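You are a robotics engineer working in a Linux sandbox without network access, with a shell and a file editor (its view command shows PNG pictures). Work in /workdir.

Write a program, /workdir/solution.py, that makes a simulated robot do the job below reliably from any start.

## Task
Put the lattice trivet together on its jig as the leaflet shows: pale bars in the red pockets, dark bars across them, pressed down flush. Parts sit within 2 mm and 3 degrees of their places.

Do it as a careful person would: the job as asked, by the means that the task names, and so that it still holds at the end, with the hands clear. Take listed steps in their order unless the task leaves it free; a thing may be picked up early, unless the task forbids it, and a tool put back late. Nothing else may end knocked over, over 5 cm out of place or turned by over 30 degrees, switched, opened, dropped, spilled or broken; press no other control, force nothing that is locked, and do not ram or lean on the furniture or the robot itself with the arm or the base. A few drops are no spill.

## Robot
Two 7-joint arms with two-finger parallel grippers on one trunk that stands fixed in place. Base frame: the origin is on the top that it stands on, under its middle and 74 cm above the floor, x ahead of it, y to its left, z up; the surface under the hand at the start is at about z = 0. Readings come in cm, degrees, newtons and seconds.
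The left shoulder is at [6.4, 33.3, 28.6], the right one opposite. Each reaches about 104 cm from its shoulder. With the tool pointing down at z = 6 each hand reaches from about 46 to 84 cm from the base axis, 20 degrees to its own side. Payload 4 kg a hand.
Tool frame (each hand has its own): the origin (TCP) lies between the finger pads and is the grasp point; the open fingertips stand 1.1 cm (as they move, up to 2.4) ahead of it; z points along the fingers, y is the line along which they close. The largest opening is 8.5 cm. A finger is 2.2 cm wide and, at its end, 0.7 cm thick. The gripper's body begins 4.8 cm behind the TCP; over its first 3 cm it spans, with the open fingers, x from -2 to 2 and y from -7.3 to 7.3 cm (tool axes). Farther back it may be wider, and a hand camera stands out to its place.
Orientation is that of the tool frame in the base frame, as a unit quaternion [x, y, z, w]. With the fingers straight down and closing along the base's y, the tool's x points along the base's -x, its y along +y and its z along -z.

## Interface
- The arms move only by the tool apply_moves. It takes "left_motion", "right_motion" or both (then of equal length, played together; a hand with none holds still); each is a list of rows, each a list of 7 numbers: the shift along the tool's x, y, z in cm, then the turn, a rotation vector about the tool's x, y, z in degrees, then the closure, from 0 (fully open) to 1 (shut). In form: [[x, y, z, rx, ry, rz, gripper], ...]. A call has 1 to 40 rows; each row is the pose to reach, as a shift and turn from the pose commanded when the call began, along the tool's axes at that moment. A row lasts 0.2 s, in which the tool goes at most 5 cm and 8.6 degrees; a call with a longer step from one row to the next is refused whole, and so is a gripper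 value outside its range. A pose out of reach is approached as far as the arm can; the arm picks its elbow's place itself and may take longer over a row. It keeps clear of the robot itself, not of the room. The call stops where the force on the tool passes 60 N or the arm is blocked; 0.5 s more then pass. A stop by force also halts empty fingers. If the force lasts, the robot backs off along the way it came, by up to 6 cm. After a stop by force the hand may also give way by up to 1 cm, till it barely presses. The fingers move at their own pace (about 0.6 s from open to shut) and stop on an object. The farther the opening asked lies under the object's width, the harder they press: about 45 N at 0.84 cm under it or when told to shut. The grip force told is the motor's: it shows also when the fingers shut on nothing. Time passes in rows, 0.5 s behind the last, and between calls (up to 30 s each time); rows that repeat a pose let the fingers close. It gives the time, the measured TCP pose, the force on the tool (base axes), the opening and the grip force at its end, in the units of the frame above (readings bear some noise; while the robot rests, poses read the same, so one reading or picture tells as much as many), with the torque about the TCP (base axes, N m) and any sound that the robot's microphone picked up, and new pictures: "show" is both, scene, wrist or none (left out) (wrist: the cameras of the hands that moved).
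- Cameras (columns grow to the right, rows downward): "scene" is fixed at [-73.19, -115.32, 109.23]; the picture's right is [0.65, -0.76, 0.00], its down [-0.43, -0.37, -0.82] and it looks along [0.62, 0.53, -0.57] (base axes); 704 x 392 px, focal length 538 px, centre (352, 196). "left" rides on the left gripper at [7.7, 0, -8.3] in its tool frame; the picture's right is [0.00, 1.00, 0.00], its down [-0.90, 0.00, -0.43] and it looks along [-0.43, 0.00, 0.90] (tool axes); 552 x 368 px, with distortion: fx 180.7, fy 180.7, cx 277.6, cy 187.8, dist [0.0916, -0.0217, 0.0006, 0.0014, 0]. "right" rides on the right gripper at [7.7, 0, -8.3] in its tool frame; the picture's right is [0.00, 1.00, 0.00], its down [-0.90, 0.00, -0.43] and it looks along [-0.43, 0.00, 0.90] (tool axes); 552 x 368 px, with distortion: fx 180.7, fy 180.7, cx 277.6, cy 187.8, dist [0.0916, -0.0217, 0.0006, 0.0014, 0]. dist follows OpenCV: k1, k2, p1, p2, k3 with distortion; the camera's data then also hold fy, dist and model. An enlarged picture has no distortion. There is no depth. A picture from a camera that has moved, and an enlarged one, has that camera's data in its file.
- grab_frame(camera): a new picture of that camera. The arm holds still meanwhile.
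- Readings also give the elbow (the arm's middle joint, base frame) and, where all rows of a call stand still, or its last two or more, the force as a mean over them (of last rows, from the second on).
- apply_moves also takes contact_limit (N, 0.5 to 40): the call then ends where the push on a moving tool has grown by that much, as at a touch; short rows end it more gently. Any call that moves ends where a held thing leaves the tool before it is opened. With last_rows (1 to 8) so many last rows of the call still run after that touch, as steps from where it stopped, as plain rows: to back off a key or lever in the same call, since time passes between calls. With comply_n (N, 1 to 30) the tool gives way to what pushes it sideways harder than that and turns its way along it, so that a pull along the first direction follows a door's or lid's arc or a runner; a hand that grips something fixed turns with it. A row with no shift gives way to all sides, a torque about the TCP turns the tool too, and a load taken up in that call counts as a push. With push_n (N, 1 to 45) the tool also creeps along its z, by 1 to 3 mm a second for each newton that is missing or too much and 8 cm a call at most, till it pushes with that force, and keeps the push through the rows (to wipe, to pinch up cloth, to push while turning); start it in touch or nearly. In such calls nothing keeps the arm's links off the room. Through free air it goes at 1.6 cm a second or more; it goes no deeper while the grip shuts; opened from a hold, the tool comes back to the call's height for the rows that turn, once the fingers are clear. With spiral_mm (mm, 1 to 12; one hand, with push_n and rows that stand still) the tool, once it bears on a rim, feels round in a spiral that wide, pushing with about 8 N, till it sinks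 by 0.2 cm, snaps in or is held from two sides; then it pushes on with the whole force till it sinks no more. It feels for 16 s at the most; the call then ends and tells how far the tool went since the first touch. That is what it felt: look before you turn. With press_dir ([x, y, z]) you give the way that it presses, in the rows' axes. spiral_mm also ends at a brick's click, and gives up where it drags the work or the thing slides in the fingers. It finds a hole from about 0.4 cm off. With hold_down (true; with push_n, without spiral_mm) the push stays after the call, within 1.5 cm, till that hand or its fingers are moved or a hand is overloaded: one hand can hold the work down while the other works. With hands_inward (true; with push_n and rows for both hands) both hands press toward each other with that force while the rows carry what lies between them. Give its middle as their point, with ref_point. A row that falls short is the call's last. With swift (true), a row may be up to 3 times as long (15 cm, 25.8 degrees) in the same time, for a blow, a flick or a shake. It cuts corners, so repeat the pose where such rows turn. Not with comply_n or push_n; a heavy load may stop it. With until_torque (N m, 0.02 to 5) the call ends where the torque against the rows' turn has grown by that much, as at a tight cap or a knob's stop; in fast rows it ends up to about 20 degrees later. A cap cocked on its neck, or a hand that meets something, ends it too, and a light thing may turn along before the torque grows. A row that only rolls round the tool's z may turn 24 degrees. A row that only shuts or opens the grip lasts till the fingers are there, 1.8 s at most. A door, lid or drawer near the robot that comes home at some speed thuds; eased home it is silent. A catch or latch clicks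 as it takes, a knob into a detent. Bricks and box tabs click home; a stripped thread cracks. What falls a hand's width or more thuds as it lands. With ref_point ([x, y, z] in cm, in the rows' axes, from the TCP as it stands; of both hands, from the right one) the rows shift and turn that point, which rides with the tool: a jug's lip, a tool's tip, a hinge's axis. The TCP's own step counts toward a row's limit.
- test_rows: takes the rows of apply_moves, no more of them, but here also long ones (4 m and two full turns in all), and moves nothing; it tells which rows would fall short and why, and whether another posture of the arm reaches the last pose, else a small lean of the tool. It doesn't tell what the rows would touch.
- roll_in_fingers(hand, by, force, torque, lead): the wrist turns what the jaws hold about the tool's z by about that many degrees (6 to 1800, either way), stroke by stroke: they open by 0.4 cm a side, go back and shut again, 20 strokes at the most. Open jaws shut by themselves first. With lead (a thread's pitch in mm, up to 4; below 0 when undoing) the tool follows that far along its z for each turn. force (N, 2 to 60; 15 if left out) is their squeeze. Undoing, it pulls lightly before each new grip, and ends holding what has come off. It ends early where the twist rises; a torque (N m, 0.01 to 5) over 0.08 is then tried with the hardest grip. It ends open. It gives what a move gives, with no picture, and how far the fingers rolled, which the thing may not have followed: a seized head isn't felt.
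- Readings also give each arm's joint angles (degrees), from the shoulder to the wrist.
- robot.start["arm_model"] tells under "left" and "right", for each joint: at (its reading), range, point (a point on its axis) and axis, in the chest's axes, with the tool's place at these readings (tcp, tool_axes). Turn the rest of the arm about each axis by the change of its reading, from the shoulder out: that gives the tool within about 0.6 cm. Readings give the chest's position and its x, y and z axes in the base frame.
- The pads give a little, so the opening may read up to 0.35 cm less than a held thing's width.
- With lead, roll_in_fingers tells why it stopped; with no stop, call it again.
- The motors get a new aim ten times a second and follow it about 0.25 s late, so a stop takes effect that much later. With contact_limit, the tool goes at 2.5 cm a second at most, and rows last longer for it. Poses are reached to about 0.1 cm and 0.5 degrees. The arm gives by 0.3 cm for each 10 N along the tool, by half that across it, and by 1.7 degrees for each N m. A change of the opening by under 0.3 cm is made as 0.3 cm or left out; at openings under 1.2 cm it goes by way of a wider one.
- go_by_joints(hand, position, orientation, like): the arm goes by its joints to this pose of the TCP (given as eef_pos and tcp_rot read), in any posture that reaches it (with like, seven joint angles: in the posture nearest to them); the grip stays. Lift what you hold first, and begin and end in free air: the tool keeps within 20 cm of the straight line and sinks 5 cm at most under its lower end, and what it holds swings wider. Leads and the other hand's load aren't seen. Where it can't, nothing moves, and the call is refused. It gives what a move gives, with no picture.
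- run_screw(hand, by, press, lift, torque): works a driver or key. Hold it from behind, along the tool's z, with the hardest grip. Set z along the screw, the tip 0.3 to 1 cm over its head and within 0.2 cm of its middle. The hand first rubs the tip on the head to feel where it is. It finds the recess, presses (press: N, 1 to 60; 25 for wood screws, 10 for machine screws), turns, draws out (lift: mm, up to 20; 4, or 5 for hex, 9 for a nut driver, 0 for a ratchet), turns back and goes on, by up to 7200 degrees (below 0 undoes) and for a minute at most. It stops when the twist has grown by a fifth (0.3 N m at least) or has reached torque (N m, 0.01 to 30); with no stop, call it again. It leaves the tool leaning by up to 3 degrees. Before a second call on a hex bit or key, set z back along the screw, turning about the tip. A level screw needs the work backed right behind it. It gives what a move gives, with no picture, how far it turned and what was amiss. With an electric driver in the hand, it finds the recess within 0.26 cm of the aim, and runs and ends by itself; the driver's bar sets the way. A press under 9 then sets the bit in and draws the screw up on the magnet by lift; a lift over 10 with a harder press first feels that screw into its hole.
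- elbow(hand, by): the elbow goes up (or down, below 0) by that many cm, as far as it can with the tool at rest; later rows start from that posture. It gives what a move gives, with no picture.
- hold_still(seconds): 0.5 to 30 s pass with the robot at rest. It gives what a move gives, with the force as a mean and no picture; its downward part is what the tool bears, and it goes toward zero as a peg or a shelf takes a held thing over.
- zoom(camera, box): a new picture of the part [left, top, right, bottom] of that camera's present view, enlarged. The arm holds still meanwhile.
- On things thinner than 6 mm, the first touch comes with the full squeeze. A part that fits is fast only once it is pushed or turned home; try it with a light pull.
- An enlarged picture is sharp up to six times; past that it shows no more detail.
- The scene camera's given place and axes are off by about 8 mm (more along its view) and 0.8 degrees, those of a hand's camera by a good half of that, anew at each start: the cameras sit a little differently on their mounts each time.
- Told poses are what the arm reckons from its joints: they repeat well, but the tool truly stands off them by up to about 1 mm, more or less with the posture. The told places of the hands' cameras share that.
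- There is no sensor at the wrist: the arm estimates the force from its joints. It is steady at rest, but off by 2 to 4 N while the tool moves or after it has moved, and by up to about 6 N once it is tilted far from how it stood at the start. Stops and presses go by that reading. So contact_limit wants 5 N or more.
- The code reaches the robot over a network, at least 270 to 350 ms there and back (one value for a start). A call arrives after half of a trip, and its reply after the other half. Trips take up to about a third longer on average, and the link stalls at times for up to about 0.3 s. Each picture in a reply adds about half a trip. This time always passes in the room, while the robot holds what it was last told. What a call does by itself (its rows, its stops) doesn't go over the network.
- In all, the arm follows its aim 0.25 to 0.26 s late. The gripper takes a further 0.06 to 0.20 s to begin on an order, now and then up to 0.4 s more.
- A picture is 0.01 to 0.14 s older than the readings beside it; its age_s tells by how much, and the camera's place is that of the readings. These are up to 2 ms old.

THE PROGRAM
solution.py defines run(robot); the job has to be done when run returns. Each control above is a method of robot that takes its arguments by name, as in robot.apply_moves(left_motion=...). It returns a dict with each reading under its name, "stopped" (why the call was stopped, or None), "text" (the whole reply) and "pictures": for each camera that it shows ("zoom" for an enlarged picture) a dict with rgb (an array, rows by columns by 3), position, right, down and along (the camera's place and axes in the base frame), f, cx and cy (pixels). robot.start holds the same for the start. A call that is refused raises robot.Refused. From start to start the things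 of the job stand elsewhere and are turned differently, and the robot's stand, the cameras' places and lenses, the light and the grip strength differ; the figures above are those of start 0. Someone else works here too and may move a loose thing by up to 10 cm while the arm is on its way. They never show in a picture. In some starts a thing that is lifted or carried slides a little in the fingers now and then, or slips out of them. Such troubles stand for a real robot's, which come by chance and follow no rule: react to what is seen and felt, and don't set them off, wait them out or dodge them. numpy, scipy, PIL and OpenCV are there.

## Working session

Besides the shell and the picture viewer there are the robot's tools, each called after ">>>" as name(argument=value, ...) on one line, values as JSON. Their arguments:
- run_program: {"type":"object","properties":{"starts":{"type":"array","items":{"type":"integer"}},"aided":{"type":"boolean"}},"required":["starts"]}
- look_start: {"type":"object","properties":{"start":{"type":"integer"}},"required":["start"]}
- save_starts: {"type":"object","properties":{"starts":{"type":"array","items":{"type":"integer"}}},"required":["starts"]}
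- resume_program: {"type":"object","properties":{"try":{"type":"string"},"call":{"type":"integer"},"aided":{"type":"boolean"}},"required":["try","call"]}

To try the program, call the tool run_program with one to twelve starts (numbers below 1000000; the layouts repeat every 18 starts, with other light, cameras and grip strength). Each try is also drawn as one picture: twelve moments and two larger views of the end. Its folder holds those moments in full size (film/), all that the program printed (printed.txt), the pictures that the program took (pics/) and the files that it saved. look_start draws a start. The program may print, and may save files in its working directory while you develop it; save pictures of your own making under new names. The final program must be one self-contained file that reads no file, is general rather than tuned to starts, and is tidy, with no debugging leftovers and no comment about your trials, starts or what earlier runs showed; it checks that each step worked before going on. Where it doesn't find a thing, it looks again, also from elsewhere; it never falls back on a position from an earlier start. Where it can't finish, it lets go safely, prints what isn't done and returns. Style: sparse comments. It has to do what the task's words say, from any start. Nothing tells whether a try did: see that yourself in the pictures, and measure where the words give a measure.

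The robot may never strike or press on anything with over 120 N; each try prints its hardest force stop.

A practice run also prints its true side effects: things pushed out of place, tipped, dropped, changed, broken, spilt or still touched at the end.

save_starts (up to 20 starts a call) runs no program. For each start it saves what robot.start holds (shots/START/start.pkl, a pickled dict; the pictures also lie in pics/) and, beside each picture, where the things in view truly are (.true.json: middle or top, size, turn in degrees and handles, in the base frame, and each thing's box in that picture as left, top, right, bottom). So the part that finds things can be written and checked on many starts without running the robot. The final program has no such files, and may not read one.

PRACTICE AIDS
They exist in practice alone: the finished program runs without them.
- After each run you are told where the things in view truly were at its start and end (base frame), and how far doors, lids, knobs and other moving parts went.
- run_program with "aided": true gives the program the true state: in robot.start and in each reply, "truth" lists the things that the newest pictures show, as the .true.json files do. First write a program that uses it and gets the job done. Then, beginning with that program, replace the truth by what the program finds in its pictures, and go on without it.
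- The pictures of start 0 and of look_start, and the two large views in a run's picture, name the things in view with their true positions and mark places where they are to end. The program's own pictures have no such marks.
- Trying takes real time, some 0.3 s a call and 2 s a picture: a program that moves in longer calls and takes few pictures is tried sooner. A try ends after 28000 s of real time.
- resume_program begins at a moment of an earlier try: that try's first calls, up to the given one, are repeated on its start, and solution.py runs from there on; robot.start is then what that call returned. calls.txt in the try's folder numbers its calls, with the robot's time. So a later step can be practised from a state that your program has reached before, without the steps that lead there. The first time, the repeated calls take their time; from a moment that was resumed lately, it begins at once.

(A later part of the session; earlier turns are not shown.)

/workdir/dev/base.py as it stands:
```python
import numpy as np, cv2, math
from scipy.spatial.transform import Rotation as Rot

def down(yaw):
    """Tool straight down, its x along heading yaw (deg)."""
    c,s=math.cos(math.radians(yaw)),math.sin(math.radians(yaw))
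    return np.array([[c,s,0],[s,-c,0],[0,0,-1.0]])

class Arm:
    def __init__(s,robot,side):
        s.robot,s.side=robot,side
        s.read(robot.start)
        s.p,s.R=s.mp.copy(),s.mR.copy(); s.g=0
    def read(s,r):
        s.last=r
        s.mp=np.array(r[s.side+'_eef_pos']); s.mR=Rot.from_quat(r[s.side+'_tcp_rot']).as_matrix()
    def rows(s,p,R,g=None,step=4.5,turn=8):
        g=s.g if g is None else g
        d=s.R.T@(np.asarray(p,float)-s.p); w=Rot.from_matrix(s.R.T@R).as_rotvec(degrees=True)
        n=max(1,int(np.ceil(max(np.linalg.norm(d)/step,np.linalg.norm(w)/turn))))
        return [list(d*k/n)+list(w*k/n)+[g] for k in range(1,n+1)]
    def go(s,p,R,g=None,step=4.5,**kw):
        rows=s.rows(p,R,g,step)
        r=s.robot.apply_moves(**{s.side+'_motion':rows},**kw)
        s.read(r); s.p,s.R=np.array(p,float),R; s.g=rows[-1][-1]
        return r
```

View /workdir/dev/m.png

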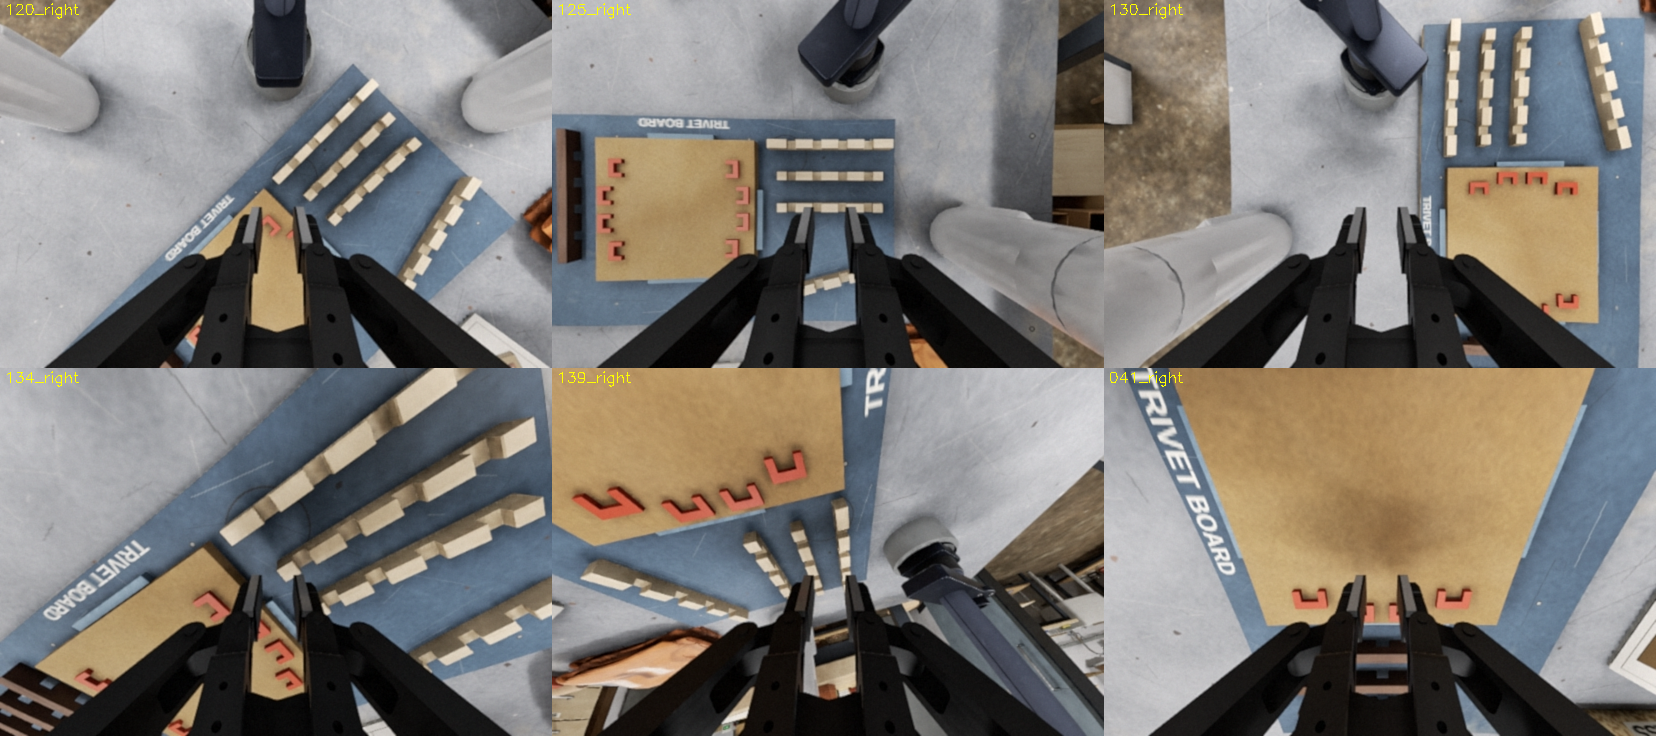

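```bash
cd /workdir; cat > dev/fit1.py <<'E'
import pickle,numpy as np,cv2,sys
from scipy.spatial.transform import Rotation as Rot
from scipy.optimize import least_squares
from scipy.ndimage import map_coordinates
np.set_printoptions(suppress=True,precision=3,linewidth=160)
log=[l for l in pickle.load(open('runs/005_start7/log.pkl','rb')) if l[0]=='jig']
kind=sys.argv[1]; mode=sys.argv[2]
log=[l for l in log if kind=='both' or ('dist' in l[2])==(kind=='plain')]
a=np.arctan2(.431,.9024)
MR=np.array([[0,1,0],[-np.cos(a),0,-np.sin(a)],[-np.sin(a),0,np.cos(a)]]).T; MP=np.array([7.7,0,-8.37])
V=[]
for tag,r,p in log:
    if mode=='cam': P=p['position']; R=Rot.from_matrix(np.array([p['right'],p['down'],p['along']]).T).as_matrix()
    else:
        M=Rot.from_quat(r['right_tcp_rot']).as_matrix(); P=np.array(r['right_eef_pos'])+M@MP; R=M@MR
    V.append(dict(P=P,R=R,p=p,im=p['rgb'].astype(np.float32)))
def proj(v,X,fix,extra=np.zeros(6),intr=(0,0,0)):
    R=Rot.from_rotvec(np.radians(extra[3:])).as_matrix()@v['R']@Rot.from_rotvec(np.radians(fix[3:])).as_matrix(); P=v['P']+v['R']@fix[:3]+extra[:3]
    c=(X-P)@R; x,y=c[:,0]/c[:,2],c[:,1]/c[:,2]; p=v['p']
    if 'dist' in p:
        k1,k2,p1,p2,k3=p['dist']; r2=x*x+y*y; k=1+k1*r2+k2*r2*r2
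        x,y=x*k+2*p1*x*y+p2*(r2+2*x*x),y*k+p1*(r2+2*y*y)+2*p2*x*y
        x=np.where(r2>2.8,99,x)
        return np.c_[x*p['f']*(1+intr[0])+p['cx']-.5+intr[1],y*p['f']*(1+intr[0])+p['cy']-.5+intr[2]]
    return np.c_[x*p['f']*(1+intr[0])+p['cx']-.5,y*p['f']*(1+intr[0])+p['cy']-.5]
def model(g):
    pitch,wi,wo,gap,back,arm,h,px,py=g
    S=[]
    for k in range(4):
        y=(k-1.5)*pitch; L=10.2 if k in(1,2) else 8.6
        for s in(1,-1):
            xi,xo,xa=s*(L+gap),s*(L+back),s*(L-arm)
            pts=[(xa,y-wo),(xo,y-wo),(xo,y+wo),(xa,y+wo),(xa,y+wi),(xi,y+wi),(xi,y-wi),(xa,y-wi)]
            if s<0: pts=pts[::-1]
            for i in range(8):
                S.append((pts[i]+(0,),pts[(i+1)%8]+(0,),2 if i%4==3 and s>0 or (s<0 and i in (3,7)) else 3))
    q=[(-px,-py),(px,-py),(px,py),(-px,py)]
    for i in range(4): S.append((q[i]+(-h,),q[(i+1)%4]+(-h,),25))
    X=[];T=[];B=[]
    for a,b,n in S:
        a,b=np.array(a),np.array(b)
        for t in (np.linspace(.25,.75,n) if n<5 else np.linspace(.03,.97,n)):
            X.append(a+(b-a)*t); T.append((b-a)/np.linalg.norm(b-a)); B.append(n>5)
    return np.array(X),np.array(T),np.array(B)
def world(X,j): return X@Rot.from_euler('z',j[3],degrees=True).as_matrix().T+j[:3]
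g=np.array([4.2,.77,1.37,.07,.87,1.0,.5,11.8,11.]); j=np.array([35.355,-2.828,3.5,-45]); fix=np.zeros(6); ex=np.zeros((len(V),6)); intr=np.zeros(3)
def measure(v,e,rad):
    X,T,B=model(g); W=world(X,j); Wt=world(X+T*.05,j); N=np.c_[T[:,1],-T[:,0],0*T[:,0]]; Wn=world(X+N*.05,j)
    u=proj(v,W,fix,e,intr); t=proj(v,Wt,fix,e,intr)-u; t/=np.linalg.norm(t,axis=1)[:,None]+1e-9; n=np.c_[t[:,1],-t[:,0]]
    o=proj(v,Wn,fix,e,intr)-u; n*=np.sign((o*n).sum(1))[:,None]
    s=np.arange(-rad-3,rad+3.01,.5)
    pts=u[:,None,None]+n[:,None,None]*s[None,:,None,None]+t[:,None,None]*np.array([-1.5,0,1.5])[None,None,:,None]
    prof=np.stack([map_coordinates(v['im'][...,c],[pts[...,1],pts[...,0]],order=1,cval=0).mean(2) for c in range(3)],-1)
    sig=np.where(B[:,None],prof[...,0]-prof[...,2],prof[...,0]-prof[...,1])
    d=-(sig[:,2:]-sig[:,:-2]); s2=s[1:-1]
    d2=np.where(abs(s2)<=rad,d,-1); k=d2.argmax(1); i=np.arange(len(k)); pk=d[i,k]
    w=np.stack([np.clip(d[i,k+q]-.3*pk,0,None) for q in range(-4,5)],1); off=s2[k]+(w*np.arange(-4,5)*.5).sum(1)/(w.sum(1)+1e-9)
    facing=((W-v['P'])*(Wn-W)).sum(1)/.05/(v['P'][2]-3.5)
    ok=(pk>10)&(prof.max(2).min(1)>45)&(facing>-0.03)
    return np.nonzero(ok)[0],(u+n*off[:,None])[ok],n[ok]
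def run(free,rad,prior=1):
    global g,j,fix,ex,intr
    Ms=[measure(v,e,rad*v['p']['f']/180) for v,e in zip(V,ex)]
    x0=np.r_[g,j,fix,intr,ex.ravel()]; m=np.r_[[('g' in free)]*9,[1]*4,[1]*6,['f' in free,'c' in free,'c' in free],['e' in free]*ex.size].astype(bool)
    def res(z,parts=False):
        x=x0.copy(); x[m]=z; X=world(model(x[:9])[0],x[9:13]); E=x[22:].reshape(-1,6)
        out=[((proj(v,X[i],x[13:19],e,x[19:22])-q)*n).sum(1) for v,e,(i,q,n) in zip(V,E,Ms)]
        if parts: return out
        return np.concatenate(out+[(E/[.1,.1,.1,.15,.15,.15]).ravel()*.3])
    r=least_squares(res,x0[m],loss='soft_l1',f_scale=.4,max_nfev=8)
    x=x0.copy(); x[m]=r.x; g,j,fix,intr,ex=x[:9],x[9:13],x[13:19],x[19:22],x[22:].reshape(-1,6)
    out=res(r.x,True)
    print(free,rad,'med',np.median(abs(np.concatenate(out))).round(3),'g',g,'j',j,'fix',fix,intr)
    return out
run('',9);run('',5);run('g',3);run('g',2);o=run('g',1.5);run('gfc',1.5);o=run('gfce',1.5);o=run('gfce',1.5)
for v,e,r in zip(V,ex,o): print(len(r),np.median(abs(r)).round(2),e)
E
python3 dev/fit1.py zoom cam;python3 dev/fit1.py zoom eef;python3 dev/fit1.py both cam
```

```text
 9 med 0.323 g [ 4.2   0.77  1.37  0.07  0.87  1.    0.5  11.8  11.  ] j [ 35.312  -2.778   3.603 -44.999] fix [ 0.018  0.16  -0.104 -0.285 -0.149  0.052] [0. 0. 0.]
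 5 med 0.333 g [ 4.2   0.77  1.37  0.07  0.87  1.    0.5  11.8  11.  ] j [ 35.314  -2.779   3.611 -45.312] fix [ 0.065  0.16  -0.111 -0.29  -0.338  0.326] [0. 0. 0.]
g 3 med 0.191 g [ 4.201  0.725  1.414  0.07   0.874  1.     0.5   11.808 11.01 ] j [ 35.316  -2.777   3.564 -45.305] fix [ 0.063  0.158 -0.089 -0.277 -0.335  0.333] [0. 0. 0.]
g 2 med 0.17 g [  4.203   0.716   1.417 -19.773   0.869   0.436   0.48   11.789  10.993] j [ 35.315  -2.777   3.517 -45.301] fix [ 0.058  0.158 -0.031 -0.227 -0.323  0.328] [0. 0. 0.]
g 1.5 med 0.173 g [  4.202   0.722   1.417 -20.039   0.869   1.915   0.48   11.789  10.993] j [ 35.316  -2.776   3.518 -45.304] fix [ 0.065  0.16  -0.031 -0.224 -0.337  0.327] [0. 0. 0.]
gfc 1.5 med 0.187 g [  4.201   0.716   1.416 -20.087   0.866   1.872   0.474  11.782  10.985] j [ 35.316  -2.776   3.51  -45.301] fix [ 0.067  0.147 -0.06  -0.252 -0.341  0.325] [0.002 0.    0.   ]
gfce 1.5 med 0.141 g [  4.171 -62.565   1.405 -19.997   0.793   3.437   0.476  11.698  10.908] j [ 35.3    -2.777   3.611 -44.986] fix [ 0.016  0.105 -0.15  -0.352 -0.151  0.054] [0.009 0.    0.   ]
gfce 1.5 med 0.123 g [   4.18   -36.282    1.408  -64.158    0.815 -177.841    0.514   11.747   10.954] j [ 35.302  -2.779   3.569 -45.055] fix [ 0.019  0.115 -0.11  -0.309 -0.175  0.116] [ 0.007 13.896 85.658]
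97 0.15 [ 0.022 -0.009 -0.003  0.073  0.041 -0.02 ]
78 0.12 [ 0.007 -0.004 -0.016 -0.009  0.082  0.008]
85 0.13 [-0.017  0.019 -0.006 -0.054 -0.02  -0.03 ]
71 0.11 [ 0.007  0.014 -0.018 -0.042  0.043 -0.036]
52 0.11 [ 0.012 -0.02  -0.007  0.041  0.073  0.011]
74 0.12 [ 0.003 -0.     0.011 -0.013  0.03  -0.014]
73 0.12 [ 0.035  0.029  0.011 -0.033  0.068  0.03 ]
24 0.07 [0.009 0.009 0.005 0.051 0.069 0.014]
115 0.19 [-0.037 -0.015  0.004  0.023 -0.004 -0.017]
88 0.14 [-0.018  0.029  0.    -0.08  -0.011  0.022]
97 0.12 [ 0.017 -0.021 -0.018 -0.022  0.075 -0.001]
79 0.11 [-0.032  0.011  0.008 -0.005 -0.042 -0.003]
38 0.12 [-0.034 -0.017  0.012 -0.037 -0.056  0.051]
87 0.13 [ 0.016 -0.014  0.005 -0.002  0.104 -0.009]
72 0.12 [ 0.008 -0.009  0.011  0.01   0.055 -0.002]
 9 med 0.348 g [ 4.2   0.77  1.37  0.07  0.87  1.    0.5  11.8  11.  ] j [ 35.358  -2.857   3.503 -45.2  ] fix [ 0.036  0.144 -0.001 -0.222 -0.257  0.229] [0. 0. 0.]
 5 med 0.363 g [ 4.2   0.77  1.37  0.07  0.87  1.    0.5  11.8  11.  ] j [ 35.357  -2.856   3.504 -45.282] fix [ 0.047  0.141 -0.003 -0.227 -0.304  0.304] [0. 0. 0.]
g 3 med 0.267 g [ 4.203  0.71   1.418  0.07   0.847  1.     0.46  11.748 10.955] j [ 35.363  -2.848   3.413 -45.275] fix [ 0.039  0.139  0.118 -0.146 -0.287  0.324] [0. 0. 0.]
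g 2 med 0.23 g [ 4.189  0.71   1.415 -7.823  0.834 22.127  0.483 11.749 10.956] j [ 35.36   -2.85    3.43  -45.264] fix [ 0.041  0.145  0.124 -0.132 -0.286  0.299] [0. 0. 0.]
g 1.5 med 0.23 g [ 4.188  0.71   1.405 -7.823  0.822 28.166  0.506 11.752 10.959] j [ 35.354  -2.855   3.445 -45.25 ] fix [ 0.047  0.125  0.123 -0.168 -0.299  0.289] [0. 0. 0.]
gfc 1.5 med 0.23 g [  4.188 172.406   1.404  81.682   0.814  84.152   0.504  11.742  10.95 ] j [ 35.353  -2.856   3.439 -45.271] fix [ 0.048  0.12   0.121 -0.168 -0.307  0.307] [0.001 0.    0.   ]
gfce 1.5 med 0.165 g [  4.163 172.406   1.417  81.682   0.813  84.152   0.511  11.745  10.953] j [ 35.369  -2.843   3.439 -45.276] fix [ 0.04   0.118  0.108 -0.191 -0.271  0.306] [0.002 0.    0.   ]
gfce 1.5 med 0.14 g [  4.166 172.406   1.412  81.682   0.815  84.152   0.512  11.747  10.953] j [ 35.366  -2.849   3.439 -45.273] fix [ 0.037  0.116  0.109 -0.193 -0.272  0.308] [0.002 0.    0.   ]
93 0.13 [ 0.012  0.024 -0.01   0.034 -0.018 -0.05 ]
74 0.15 [-0.026 -0.036  0.004 -0.013  0.009 -0.009]
81 0.16 [ 0.008 -0.008  0.004  0.001 -0.014 -0.012]
69 0.1 [-0.003 -0.003  0.027 -0.007 -0.001  0.008]
48 0.11 [ 0.017  0.001 -0.024 -0.001 -0.01  -0.01 ]
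69 0.15 [-0.005  0.02  -0.024  0.02  -0.006 -0.029]
68 0.15 [ 0.012  0.009  0.003  0.001 -0.015 -0.026]
22 0.09 [0.004 0.003 0.001 0.005 0.002 0.005]
108 0.16 [-0.019 -0.004 -0.006 -0.002  0.006  0.036]
84 0.16 [-0.006  0.039  0.002  0.015 -0.003  0.036]
93 0.13 [ 0.    -0.025  0.009 -0.009 -0.002 -0.002]
76 0.14 [-0.052 -0.036 -0.009 -0.014  0.009  0.035]
34 0.11 [-0.009 -0.008 -0.     0.004 -0.006 -0.004]
84 0.16 [ 0.03   0.015  0.024  0.012 -0.009  0.038]
69 0.14 [ 0.026  0.002 -0.001  0.002 -0.013 -0.019]
 9 med 0.293 g [ 4.2   0.77  1.37  0.07  0.87  1.    0.5  11.8  11.  ] j [ 35.312  -2.778   3.551 -44.967] fix [-0.012  0.19  -0.035 -0.148 -0.067  0.027] [0. 0. 0.]
 5 med 0.279 g [ 4.2   0.77  1.37  0.07  0.87  1.    0.5  11.8  11.  ] j [ 35.315  -2.778   3.605 -45.319] fix [ 0.068  0.163 -0.099 -0.264 -0.344  0.335] [0. 0. 0.]
g 3 med 0.173 g [ 4.201  0.722  1.415  0.07   0.874  1.     0.504 11.808 11.011] j [ 35.315  -2.777   3.56  -45.314] fix [ 0.065  0.158 -0.078 -0.254 -0.342  0.34 ] [0. 0. 0.]
g 2 med 0.165 g [ 4.203  0.715  1.417  1.709  0.871 -1.355  0.49  11.795 10.998] j [ 35.315  -2.776   3.522 -45.292] fix [ 0.058  0.156 -0.031 -0.222 -0.317  0.322] [0. 0. 0.]
g 1.5 med 0.164 g [ 4.237  0.715  1.394  1.709  0.852 -1.355  0.537 11.803 11.006] j [ 35.315  -2.776   3.575 -45.306] fix [ 0.08   0.156 -0.051 -0.234 -0.368  0.327] [0. 0. 0.]
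gfc 1.5 med 0.16 g [ 3.942  0.715  0.93   1.709  0.832 -4.814  0.551 11.788 10.991] j [ 35.315  -2.776   3.582 -45.304] fix [ 0.078  0.145 -0.065 -0.261 -0.364  0.329] [ 0.002 -0.013  0.18 ]
gfce 1.5 med 0.12 g [ 3.459 -4.303  0.089  0.368  0.774 -1.917  0.537 11.711 10.918] j [ 35.307  -2.777   3.573 -45.082] fix [ 0.034  0.049 -0.073 -0.357 -0.192  0.138] [ 0.009  0.164 -0.159]
gfce 1.5 med 0.12 g [ 3.458 -4.303  0.089  0.703  0.735 -1.917  0.556 11.679 10.886] j [ 35.307  -2.776   3.599 -45.083] fix [ 0.033  0.032 -0.047 -0.367 -0.19   0.14 ] [ 0.01   0.164 -0.15 ]
90 0.12 [-0.053 -0.022 -0.023  0.039 -0.054 -0.011]
87 0.15 [-0.011 -0.002  0.019  0.045 -0.058 -0.028]
90 0.11 [ 0.004  0.007 -0.016 -0.021  0.073 -0.005]
68 0.15 [-0.009  0.008  0.001 -0.081  0.051 -0.002]
91 0.1 [ 0.     0.004 -0.036 -0.006  0.015 -0.012]
77 0.12 [-0.008 -0.006  0.004 -0.023 -0.065 -0.006]
80 0.12 [-0.032  0.017 -0.024  0.029 -0.02  -0.011]
73 0.12 [ 0.013  0.001 -0.006 -0.054  0.031 -0.026]
67 0.11 [ 0.014 -0.018 -0.01   0.04   0.032  0.015]
48 0.13 [ 0.04  -0.042  0.001  0.035  0.093  0.008]
85 0.11 [-0.015  0.012 -0.018 -0.007  0.008 -0.01 ]
71 0.13 [-0.003 -0.031  0.033  0.017 -0.023 -0.018]
86 0.11 [ 0.022  0.027 -0.031  0.012  0.012  0.041]
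71 0.12 [ 0.06   0.036  0.03  -0.099  0.096  0.026]
57 0.08 [ 0.06  -0.017  0.012 -0.016  0.046  0.033]
22 0.06 [ 0.002  0.002  0.037  0.043  0.04  -0.005]
130 0.14 [-0.018  0.005 -0.083  0.01   0.005 -0.006]
102 0.2 [-0.02  -0.034 -0.015  0.035  0.012 -0.013]
91 0.11 [-0.003  0.014 -0.025 -0.011 -0.007  0.006]
78 0.13 [-0.012  0.016  0.014 -0.092  0.008  0.012]
89 0.1 [ 0.01   0.029 -0.026 -0.081  0.001  0.022]
87 0.12 [-0.001  0.014  0.005 -0.08   0.045  0.01 ]
92 0.12 [-0.031  0.007  0.003 -0.001 -0.068 -0.007]
68 0.14 [-0.032  0.032  0.025  0.012 -0.083  0.001]
81 0.1 [ 0.004 -0.027  0.022 -0.016  0.015  0.017]
31 0.16 [ 0.007 -0.008  0.066  0.067 -0.062  0.007]
92 0.09 [-0.014 -0.008 -0.02  -0.022  0.043 -0.   ]
78 0.1 [-0.001 -0.002  0.019  0.002  0.104 -0.01 ]
81 0.15 [ 0.033 -0.025 -0.005 -0.005  0.042 -0.011]
73 0.14 [-0.     0.01   0.022  0.026  0.044 -0.012]
```

```bash
cd /workdir; python3 - <<'E'
s=open('dev/fit1.py').read()
s=s.replace("for tag,r,p in log:\n    if mode=='cam'","""exec(open('dev/base.py').read())
CM=[]
for yaw,pitch,roll,h in [(225,0,0,14),(225,20,0,12),(180,0,0,14),(135,0,0,14),(135,20,0,12),(135,10,20,14),(135,10,-20,14),(135,0,0,8),(135,0,0,22),(90,0,0,14),(45,0,0,14),(45,20,0,12),(45,0,0,8),(0,0,0,14),(-45,0,0,14)]:
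    M=down(yaw)@Rot.from_euler('yx',[pitch,roll],degrees=True).as_matrix()
    d=M@np.array([-0.17,0,0.985]); cam=np.array([35.355,-2.828,3.5])-d*(h+8.3-3.5)/-d[2]
    CM.append((cam-M@[7.7,0,-8.3],M))
for (tag,r,p),(cp,cM) in zip(log,CM):
    Rc=np.array([p['right'],p['down'],p['along']]).T@MR.T
    print('eef-cmd',(np.array(r['right_eef_pos'])-cp)*10,Rot.from_matrix(Rot.from_quat(r['right_tcp_rot']).as_matrix()@cM.T).as_rotvec(degrees=True),'cam-cmd',(p['position']-Rc@MP-cp)*10,Rot.from_matrix(Rc@cM.T).as_rotvec(degrees=True))
    if mode=='cmd': P=cp+cM@MP; R=cM@MR
    elif mode=='cam'""")
s=s[:s.index("run('',9)")]+"""g=np.array([4.2,.725,1.415,.03,.87,1.0,.5,11.8,11.])
run('',9);run('',5);run('',3);run('',2);o=run('',1.5);o=run('e',1.5);o=run('e',1.5)
print('per-view rms',np.sqrt((ex**2).mean(0)))
"""
open('dev/fit2.py','w').write(s)
E
python3 dev/fit2.py zoom cmd; python3 dev/fit2.py zoom cam | tail -4;  python3 dev/fit2.py zoom eef | tail -4
python3 - <<'E'
import pickle,numpy as np,cv2
from scipy.spatial.transform import Rotation as Rot
log=pickle.load(open('/workdir/runs/004_start7/log.pkl','rb'))
fix=np.array([0.06,0.158,-0.031,-0.224,-0.33,0.327])
u=np.array([1,-1,0])/2**.5; v=np.array([1,1,0])/2**.5; J=np.array([35.315,-2.777,0])
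def rect(p,z,u0,u1,v0,v1,k=200):
    R=np.array([p['right'],p['down'],p['along']]).T; P=p['position']+R@fix[:3]; R=R@Rot.from_rotvec(np.radians(fix[3:])).as_matrix()
    U,Vv=np.meshgrid(np.arange(u0,u1,1/k),np.arange(v1,v0,-1/k)); X=J+U[...,None]*u+Vv[...,None]*v+[0,0,z]
    c=(X-P)@R; im=cv2.remap(p['rgb'],(c[...,0]/c[...,2]*p['f']+p['cx']-.5).astype('f4'),(c[...,1]/c[...,2]*p['f']+p['cy']-.5).astype('f4'),cv2.INTER_CUBIC)[...,::-1].copy()
    for a in np.arange(np.ceil(u0*10),u1*10): cv2.line(im,(int((a/10-u0)*k),0),(int((a/10-u0)*k),30 if a%5==0 else 12),(0,255,0),1); a%5==0 and cv2.putText(im,'%.1f'%(a/10),(int((a/10-u0)*k)-15,45),0,.5,(0,255,0))
    for a in np.arange(np.ceil(v0*10),v1*10): cv2.line(im,(0,int((v1-a/10)*k)),(30 if a%5==0 else 12,int((v1-a/10)*k)),(0,255,0),1); a%5==0 and cv2.putText(im,'%.1f'%(a/10),(32,int((v1-a/10)*k)+4),0,.5,(0,255,0))
    return im
a=rect(log[2][3],3.5,8.5,12,-4,0); b=rect(log[4][3],3.2,-27.5,-23,-1.8,2.2)
cv2.imwrite('/workdir/dev/m.png',np.hstack([a[:790],b[:790]]))
E
```

```text
eef-cmd [ 0.046 -0.324 -0.3  ] [-0.106 -0.044  0.028] cam-cmd [-0.472  0.425 -0.272] [-0.053 -0.081 -0.023]
eef-cmd [ 0.268 -0.402 -0.07 ] [-0.017  0.181 -0.013] cam-cmd [-0.432 -0.008  0.012] [-0.066  0.182 -0.02 ]
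eef-cmd [-0.203 -0.42  -0.6  ] [-0.229  0.344  0.   ] cam-cmd [-0.611  0.133 -0.468] [-0.173  0.277  0.006]
eef-cmd [ 0.046 -0.316 -0.5  ] [-0.212  0.088  0.078] cam-cmd [-0.525  0.284 -0.046] [-0.186  0.026  0.124]
eef-cmd [-0.132 -0.138  0.13 ] [-0.26  -0.193  0.001] cam-cmd [-0.81   0.537 -0.12 ] [-0.162 -0.274 -0.002]
eef-cmd [-0.075 -0.461 -0.026] [ 0.047 -0.199  0.067] cam-cmd [-1.113 -0.101 -0.165] [ 0.169 -0.228  0.022]
eef-cmd [ 0.191 -0.195  0.274] [-0.259  0.193  0.105] cam-cmd [-0.411  0.563  0.205] [-0.141  0.083  0.046]
eef-cmd [ 0.424 -0.594 -0.5  ] [ 0.256  0.018 -0.028] cam-cmd [-0.335  0.051 -0.659] [ 0.316 -0.042  0.03 ]
eef-cmd [-0.091 -0.379 -0.4  ] [-0.15  -0.062 -0.134] cam-cmd [-0.456  0.26  -0.263] [-0.115 -0.029 -0.056]
eef-cmd [ 0.75  -0.767  0.   ] [-0.324  0.     0.081] cam-cmd [ 0.23  -0.146 -0.14 ] [-0.192 -0.012  0.12 ]
eef-cmd [ 0.254 -0.616 -0.7  ] [0.106 0.044 0.178] cam-cmd [-0.409 -0.312 -0.521] [ 0.212 -0.017  0.165]
eef-cmd [ 0.432 -0.438 -0.17 ] [-0.141 -0.146  0.123] cam-cmd [-0.167  0.027 -0.52 ] [-0.061 -0.173  0.195]
eef-cmd [ 0.276 -0.894 -0.4  ] [-0.062 -0.15   0.178] cam-cmd [-0.675 -0.225 -0.73 ] [ 0.041 -0.306  0.159]
eef-cmd [ 0.303 -0.62   0.   ] [-0.115  0.     0.   ] cam-cmd [-0.213  0.104  0.032] [-0.068 -0.126  0.06 ]
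eef-cmd [ 0.354 -0.724  0.   ] [ 0.044  0.106 -0.028] cam-cmd [-0.342 -0.057 -0.158] [ 0.094 -0.053 -0.079]
 9 med 0.423 g [ 4.2    0.725  1.415  0.03   0.87   1.     0.5   11.8   11.   ] j [ 35.352  -2.776   3.517 -44.992] fix [-0.007  0.167 -0.001 -0.139 -0.055 -0.021] [0. 0. 0.]
 5 med 0.389 g [ 4.2    0.725  1.415  0.03   0.87   1.     0.5   11.8   11.   ] j [ 35.355  -2.774   3.539 -44.87 ] fix [ 0.044  0.133 -0.031 -0.248 -0.135 -0.152] [0. 0. 0.]
 3 med 0.395 g [ 4.2    0.725  1.415  0.03   0.87   1.     0.5   11.8   11.   ] j [ 35.354  -2.773   3.539 -44.874] fix [ 0.039  0.135 -0.031 -0.24  -0.124 -0.145] [0. 0. 0.]
 2 med 0.383 g [ 4.2    0.725  1.415  0.03   0.87   1.     0.5   11.8   11.   ] j [ 35.354  -2.773   3.539 -44.865] fix [ 0.038  0.137 -0.031 -0.236 -0.12  -0.153] [0. 0. 0.]
 1.5 med 0.388 g [ 4.2    0.725  1.415  0.03   0.87   1.     0.5   11.8   11.   ] j [ 35.354  -2.773   3.539 -44.886] fix [ 0.04   0.136 -0.03  -0.238 -0.13  -0.132] [0. 0. 0.]
e 1.5 med 0.139 g [ 4.2    0.725  1.415  0.03   0.87   1.     0.5   11.8   11.   ] j [ 35.35   -2.779   3.53  -44.864] fix [ 0.039  0.149 -0.01  -0.204 -0.123 -0.111] [0. 0. 0.]
e 1.5 med 0.13 g [ 4.2    0.725  1.415  0.03   0.87   1.     0.5   11.8   11.   ] j [ 35.355  -2.795   3.401 -44.862] fix [ 0.03   0.107  0.107 -0.198 -0.112 -0.116] [0. 0. 0.]
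per-view rms [0.034 0.025 0.021 0.159 0.15  0.084]
 1.5 med 0.175 g [ 4.2    0.725  1.415  0.03   0.87   1.     0.5   11.8   11.   ] j [ 35.315  -2.777   3.531 -45.294] fix [ 0.056  0.159 -0.039 -0.231 -0.315  0.322] [0. 0. 0.]
e 1.5 med 0.13 g [ 4.2    0.725  1.415  0.03   0.87   1.     0.5   11.8   11.   ] j [ 35.297  -2.779   3.539 -45.078] fix [ 0.028  0.164 -0.044 -0.221 -0.206  0.137] [0. 0. 0.]
e 1.5 med 0.131 g [ 4.2    0.725  1.415  0.03   0.87   1.     0.5   11.8   11.   ] j [ 35.297  -2.779   3.535 -45.077] fix [ 0.028  0.162 -0.041 -0.22  -0.205  0.136] [0. 0. 0.]
per-view rms [0.015 0.013 0.01  0.036 0.049 0.013]
 1.5 med 0.265 g [ 4.2    0.725  1.415  0.03   0.87   1.     0.5   11.8   11.   ] j [ 35.36   -2.851   3.448 -45.266] fix [ 0.04   0.159  0.051 -0.15  -0.284  0.308] [0. 0. 0.]
e 1.5 med 0.13 g [ 4.2    0.725  1.415  0.03   0.87   1.     0.5   11.8   11.   ] j [ 35.369  -2.832   3.478 -44.983] fix [ 0.023  0.155  0.017 -0.172 -0.146  0.046] [0. 0. 0.]
e 1.5 med 0.13 g [ 4.2    0.725  1.415  0.03   0.87   1.     0.5   11.8   11.   ] j [ 35.37   -2.833   3.474 -44.981] fix [ 0.024  0.153  0.02  -0.174 -0.147  0.045] [0. 0. 0.]
per-view rms [0.017 0.018 0.016 0.056 0.054 0.047]
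```

View /workdir/dev/m.png

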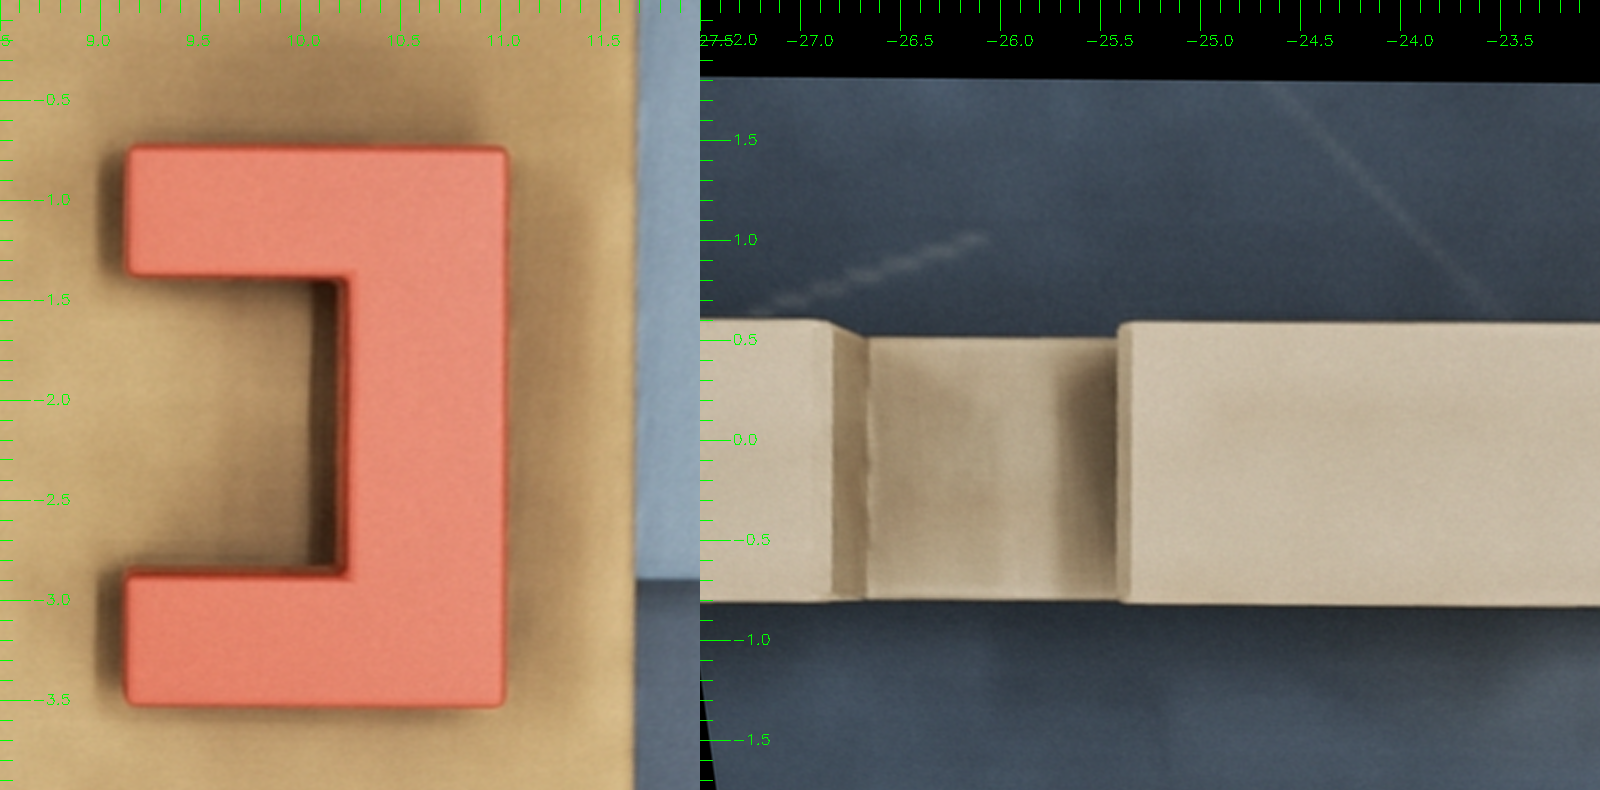

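```bash
cd /workdir; python3 - <<'E'
import cv2,numpy as np
ims=[cv2.imread(f'shots/{s}/pics/000_right.png')[:200] for s in range(18)]
cv2.imwrite('dev/m.png',np.vstack([np.hstack(ims[3*i:3*i+3]) for i in range(6)]))
E
```

```text
(no output)
```

View /workdir/dev/m.png

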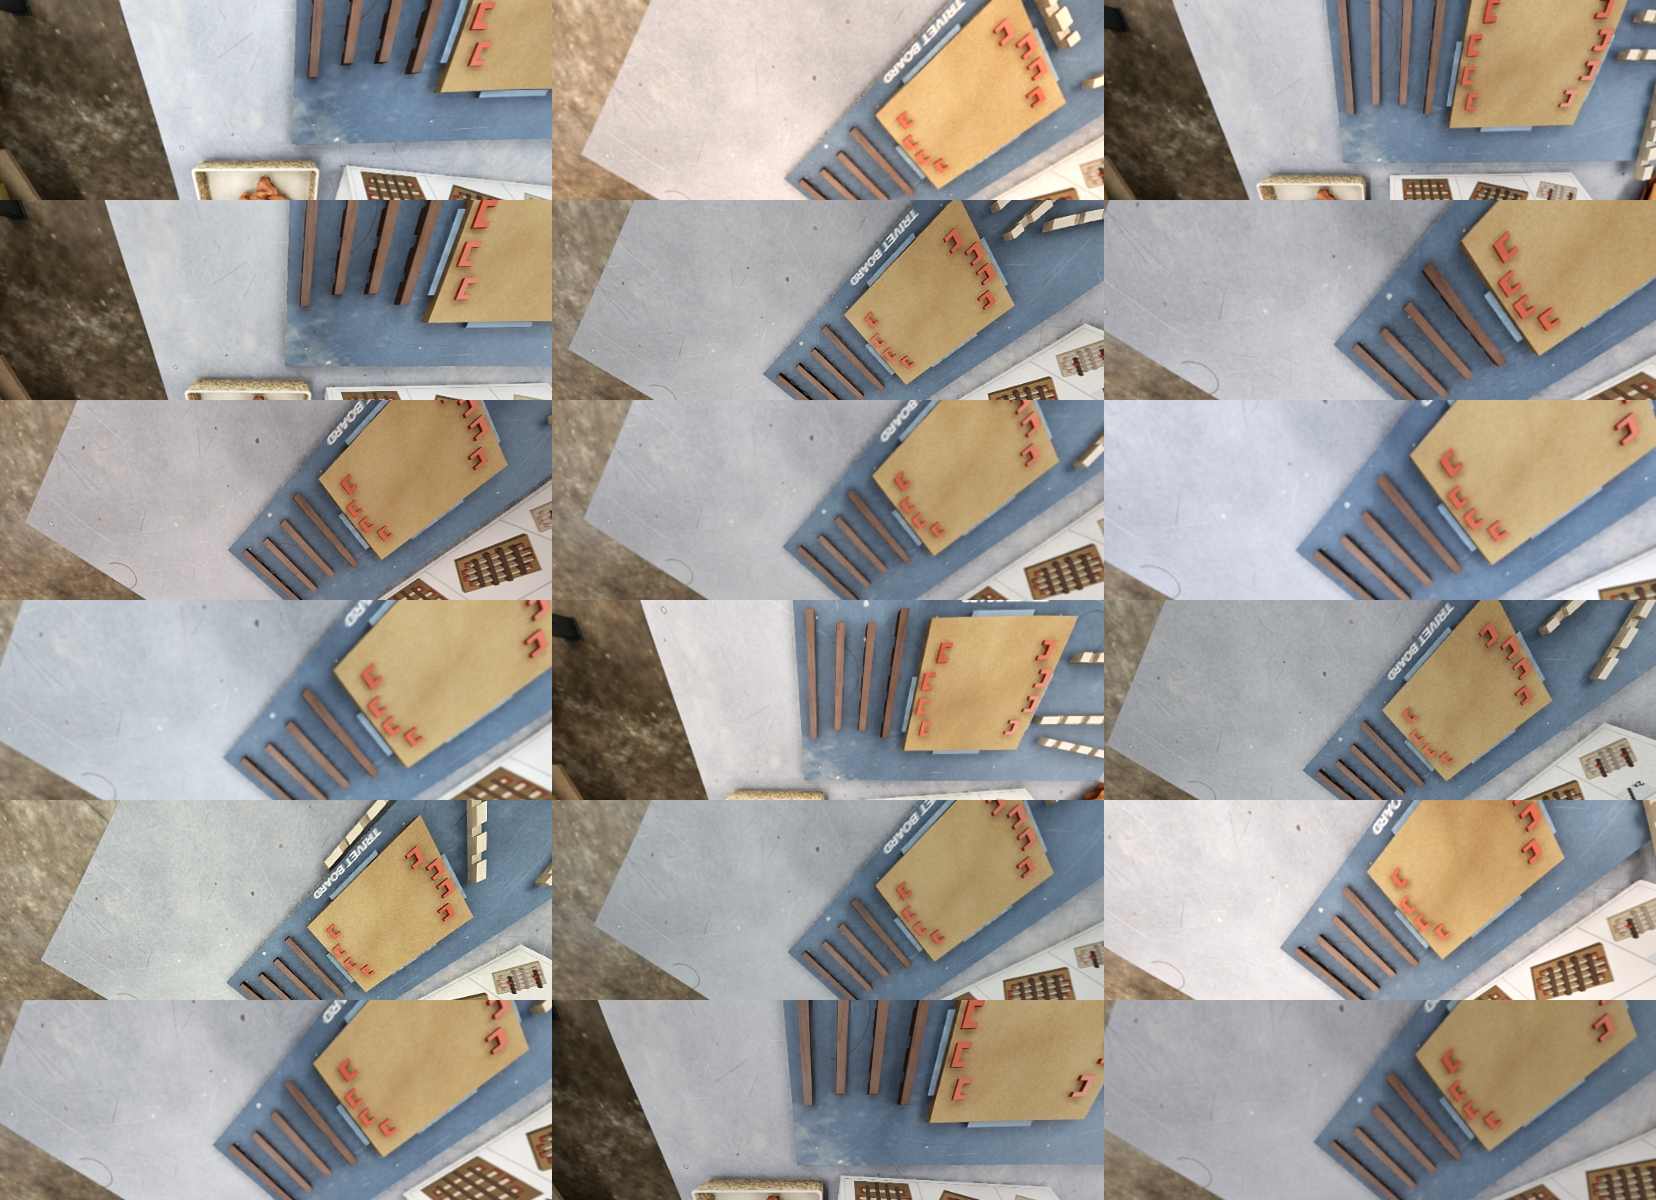

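>>> save_starts(starts=[18,19,20,21,22,23,24,25,26,27,28,29,30,31,32,33,34,35])

```text
shots/18: start.pkl, pics/000_scene.true.json, pics/000_right.true.json, pics/000_left.true.json
shots/19: start.pkl, pics/000_scene.true.json, pics/000_right.true.json, pics/000_left.true.json
shots/20: start.pkl, pics/000_scene.true.json, pics/000_right.true.json, pics/000_left.true.json
shots/21: start.pkl, pics/000_scene.true.json, pics/000_right.true.json, pics/000_left.true.json
shots/22: start.pkl, pics/000_scene.true.json, pics/000_right.true.json, pics/000_left.true.json
shots/23: start.pkl, pics/000_scene.true.json, pics/000_right.true.json, pics/000_left.true.json
shots/24: start.pkl, pics/000_scene.true.json, pics/000_right.true.json, pics/000_left.true.json
shots/25: start.pkl, pics/000_scene.true.json, pics/000_right.true.json, pics/000_left.true.json
shots/26: start.pkl, pics/000_scene.true.json, pics/000_right.true.json, pics/000_left.true.json
shots/27: start.pkl, pics/000_scene.true.json, pics/000_right.true.json, pics/000_left.true.json
shots/28: start.pkl, pics/000_scene.true.json, pics/000_right.true.json, pics/000_left.true.json
shots/29: start.pkl, pics/000_scene.true.json, pics/000_right.true.json, pics/000_left.true.json
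shots/30: start.pkl, pics/000_scene.true.json, pics/000_right.true.json, pics/000_left.true.json
shots/31: start.pkl, pics/000_scene.true.json, pics/000_right.true.json, pics/000_left.true.json
shots/32: start.pkl, pics/000_scene.true.json, pics/000_right.true.json, pics/000_left.true.json
shots/33: start.pkl, pics/000_scene.true.json, pics/000_right.true.json, pics/000_left.true.json
shots/34: start.pkl, pics/000_scene.true.json, pics/000_right.true.json, pics/000_left.true.json
shots/35: start.pkl, pics/000_scene.true.json, pics/000_right.true.json, pics/000_left.true.json
```

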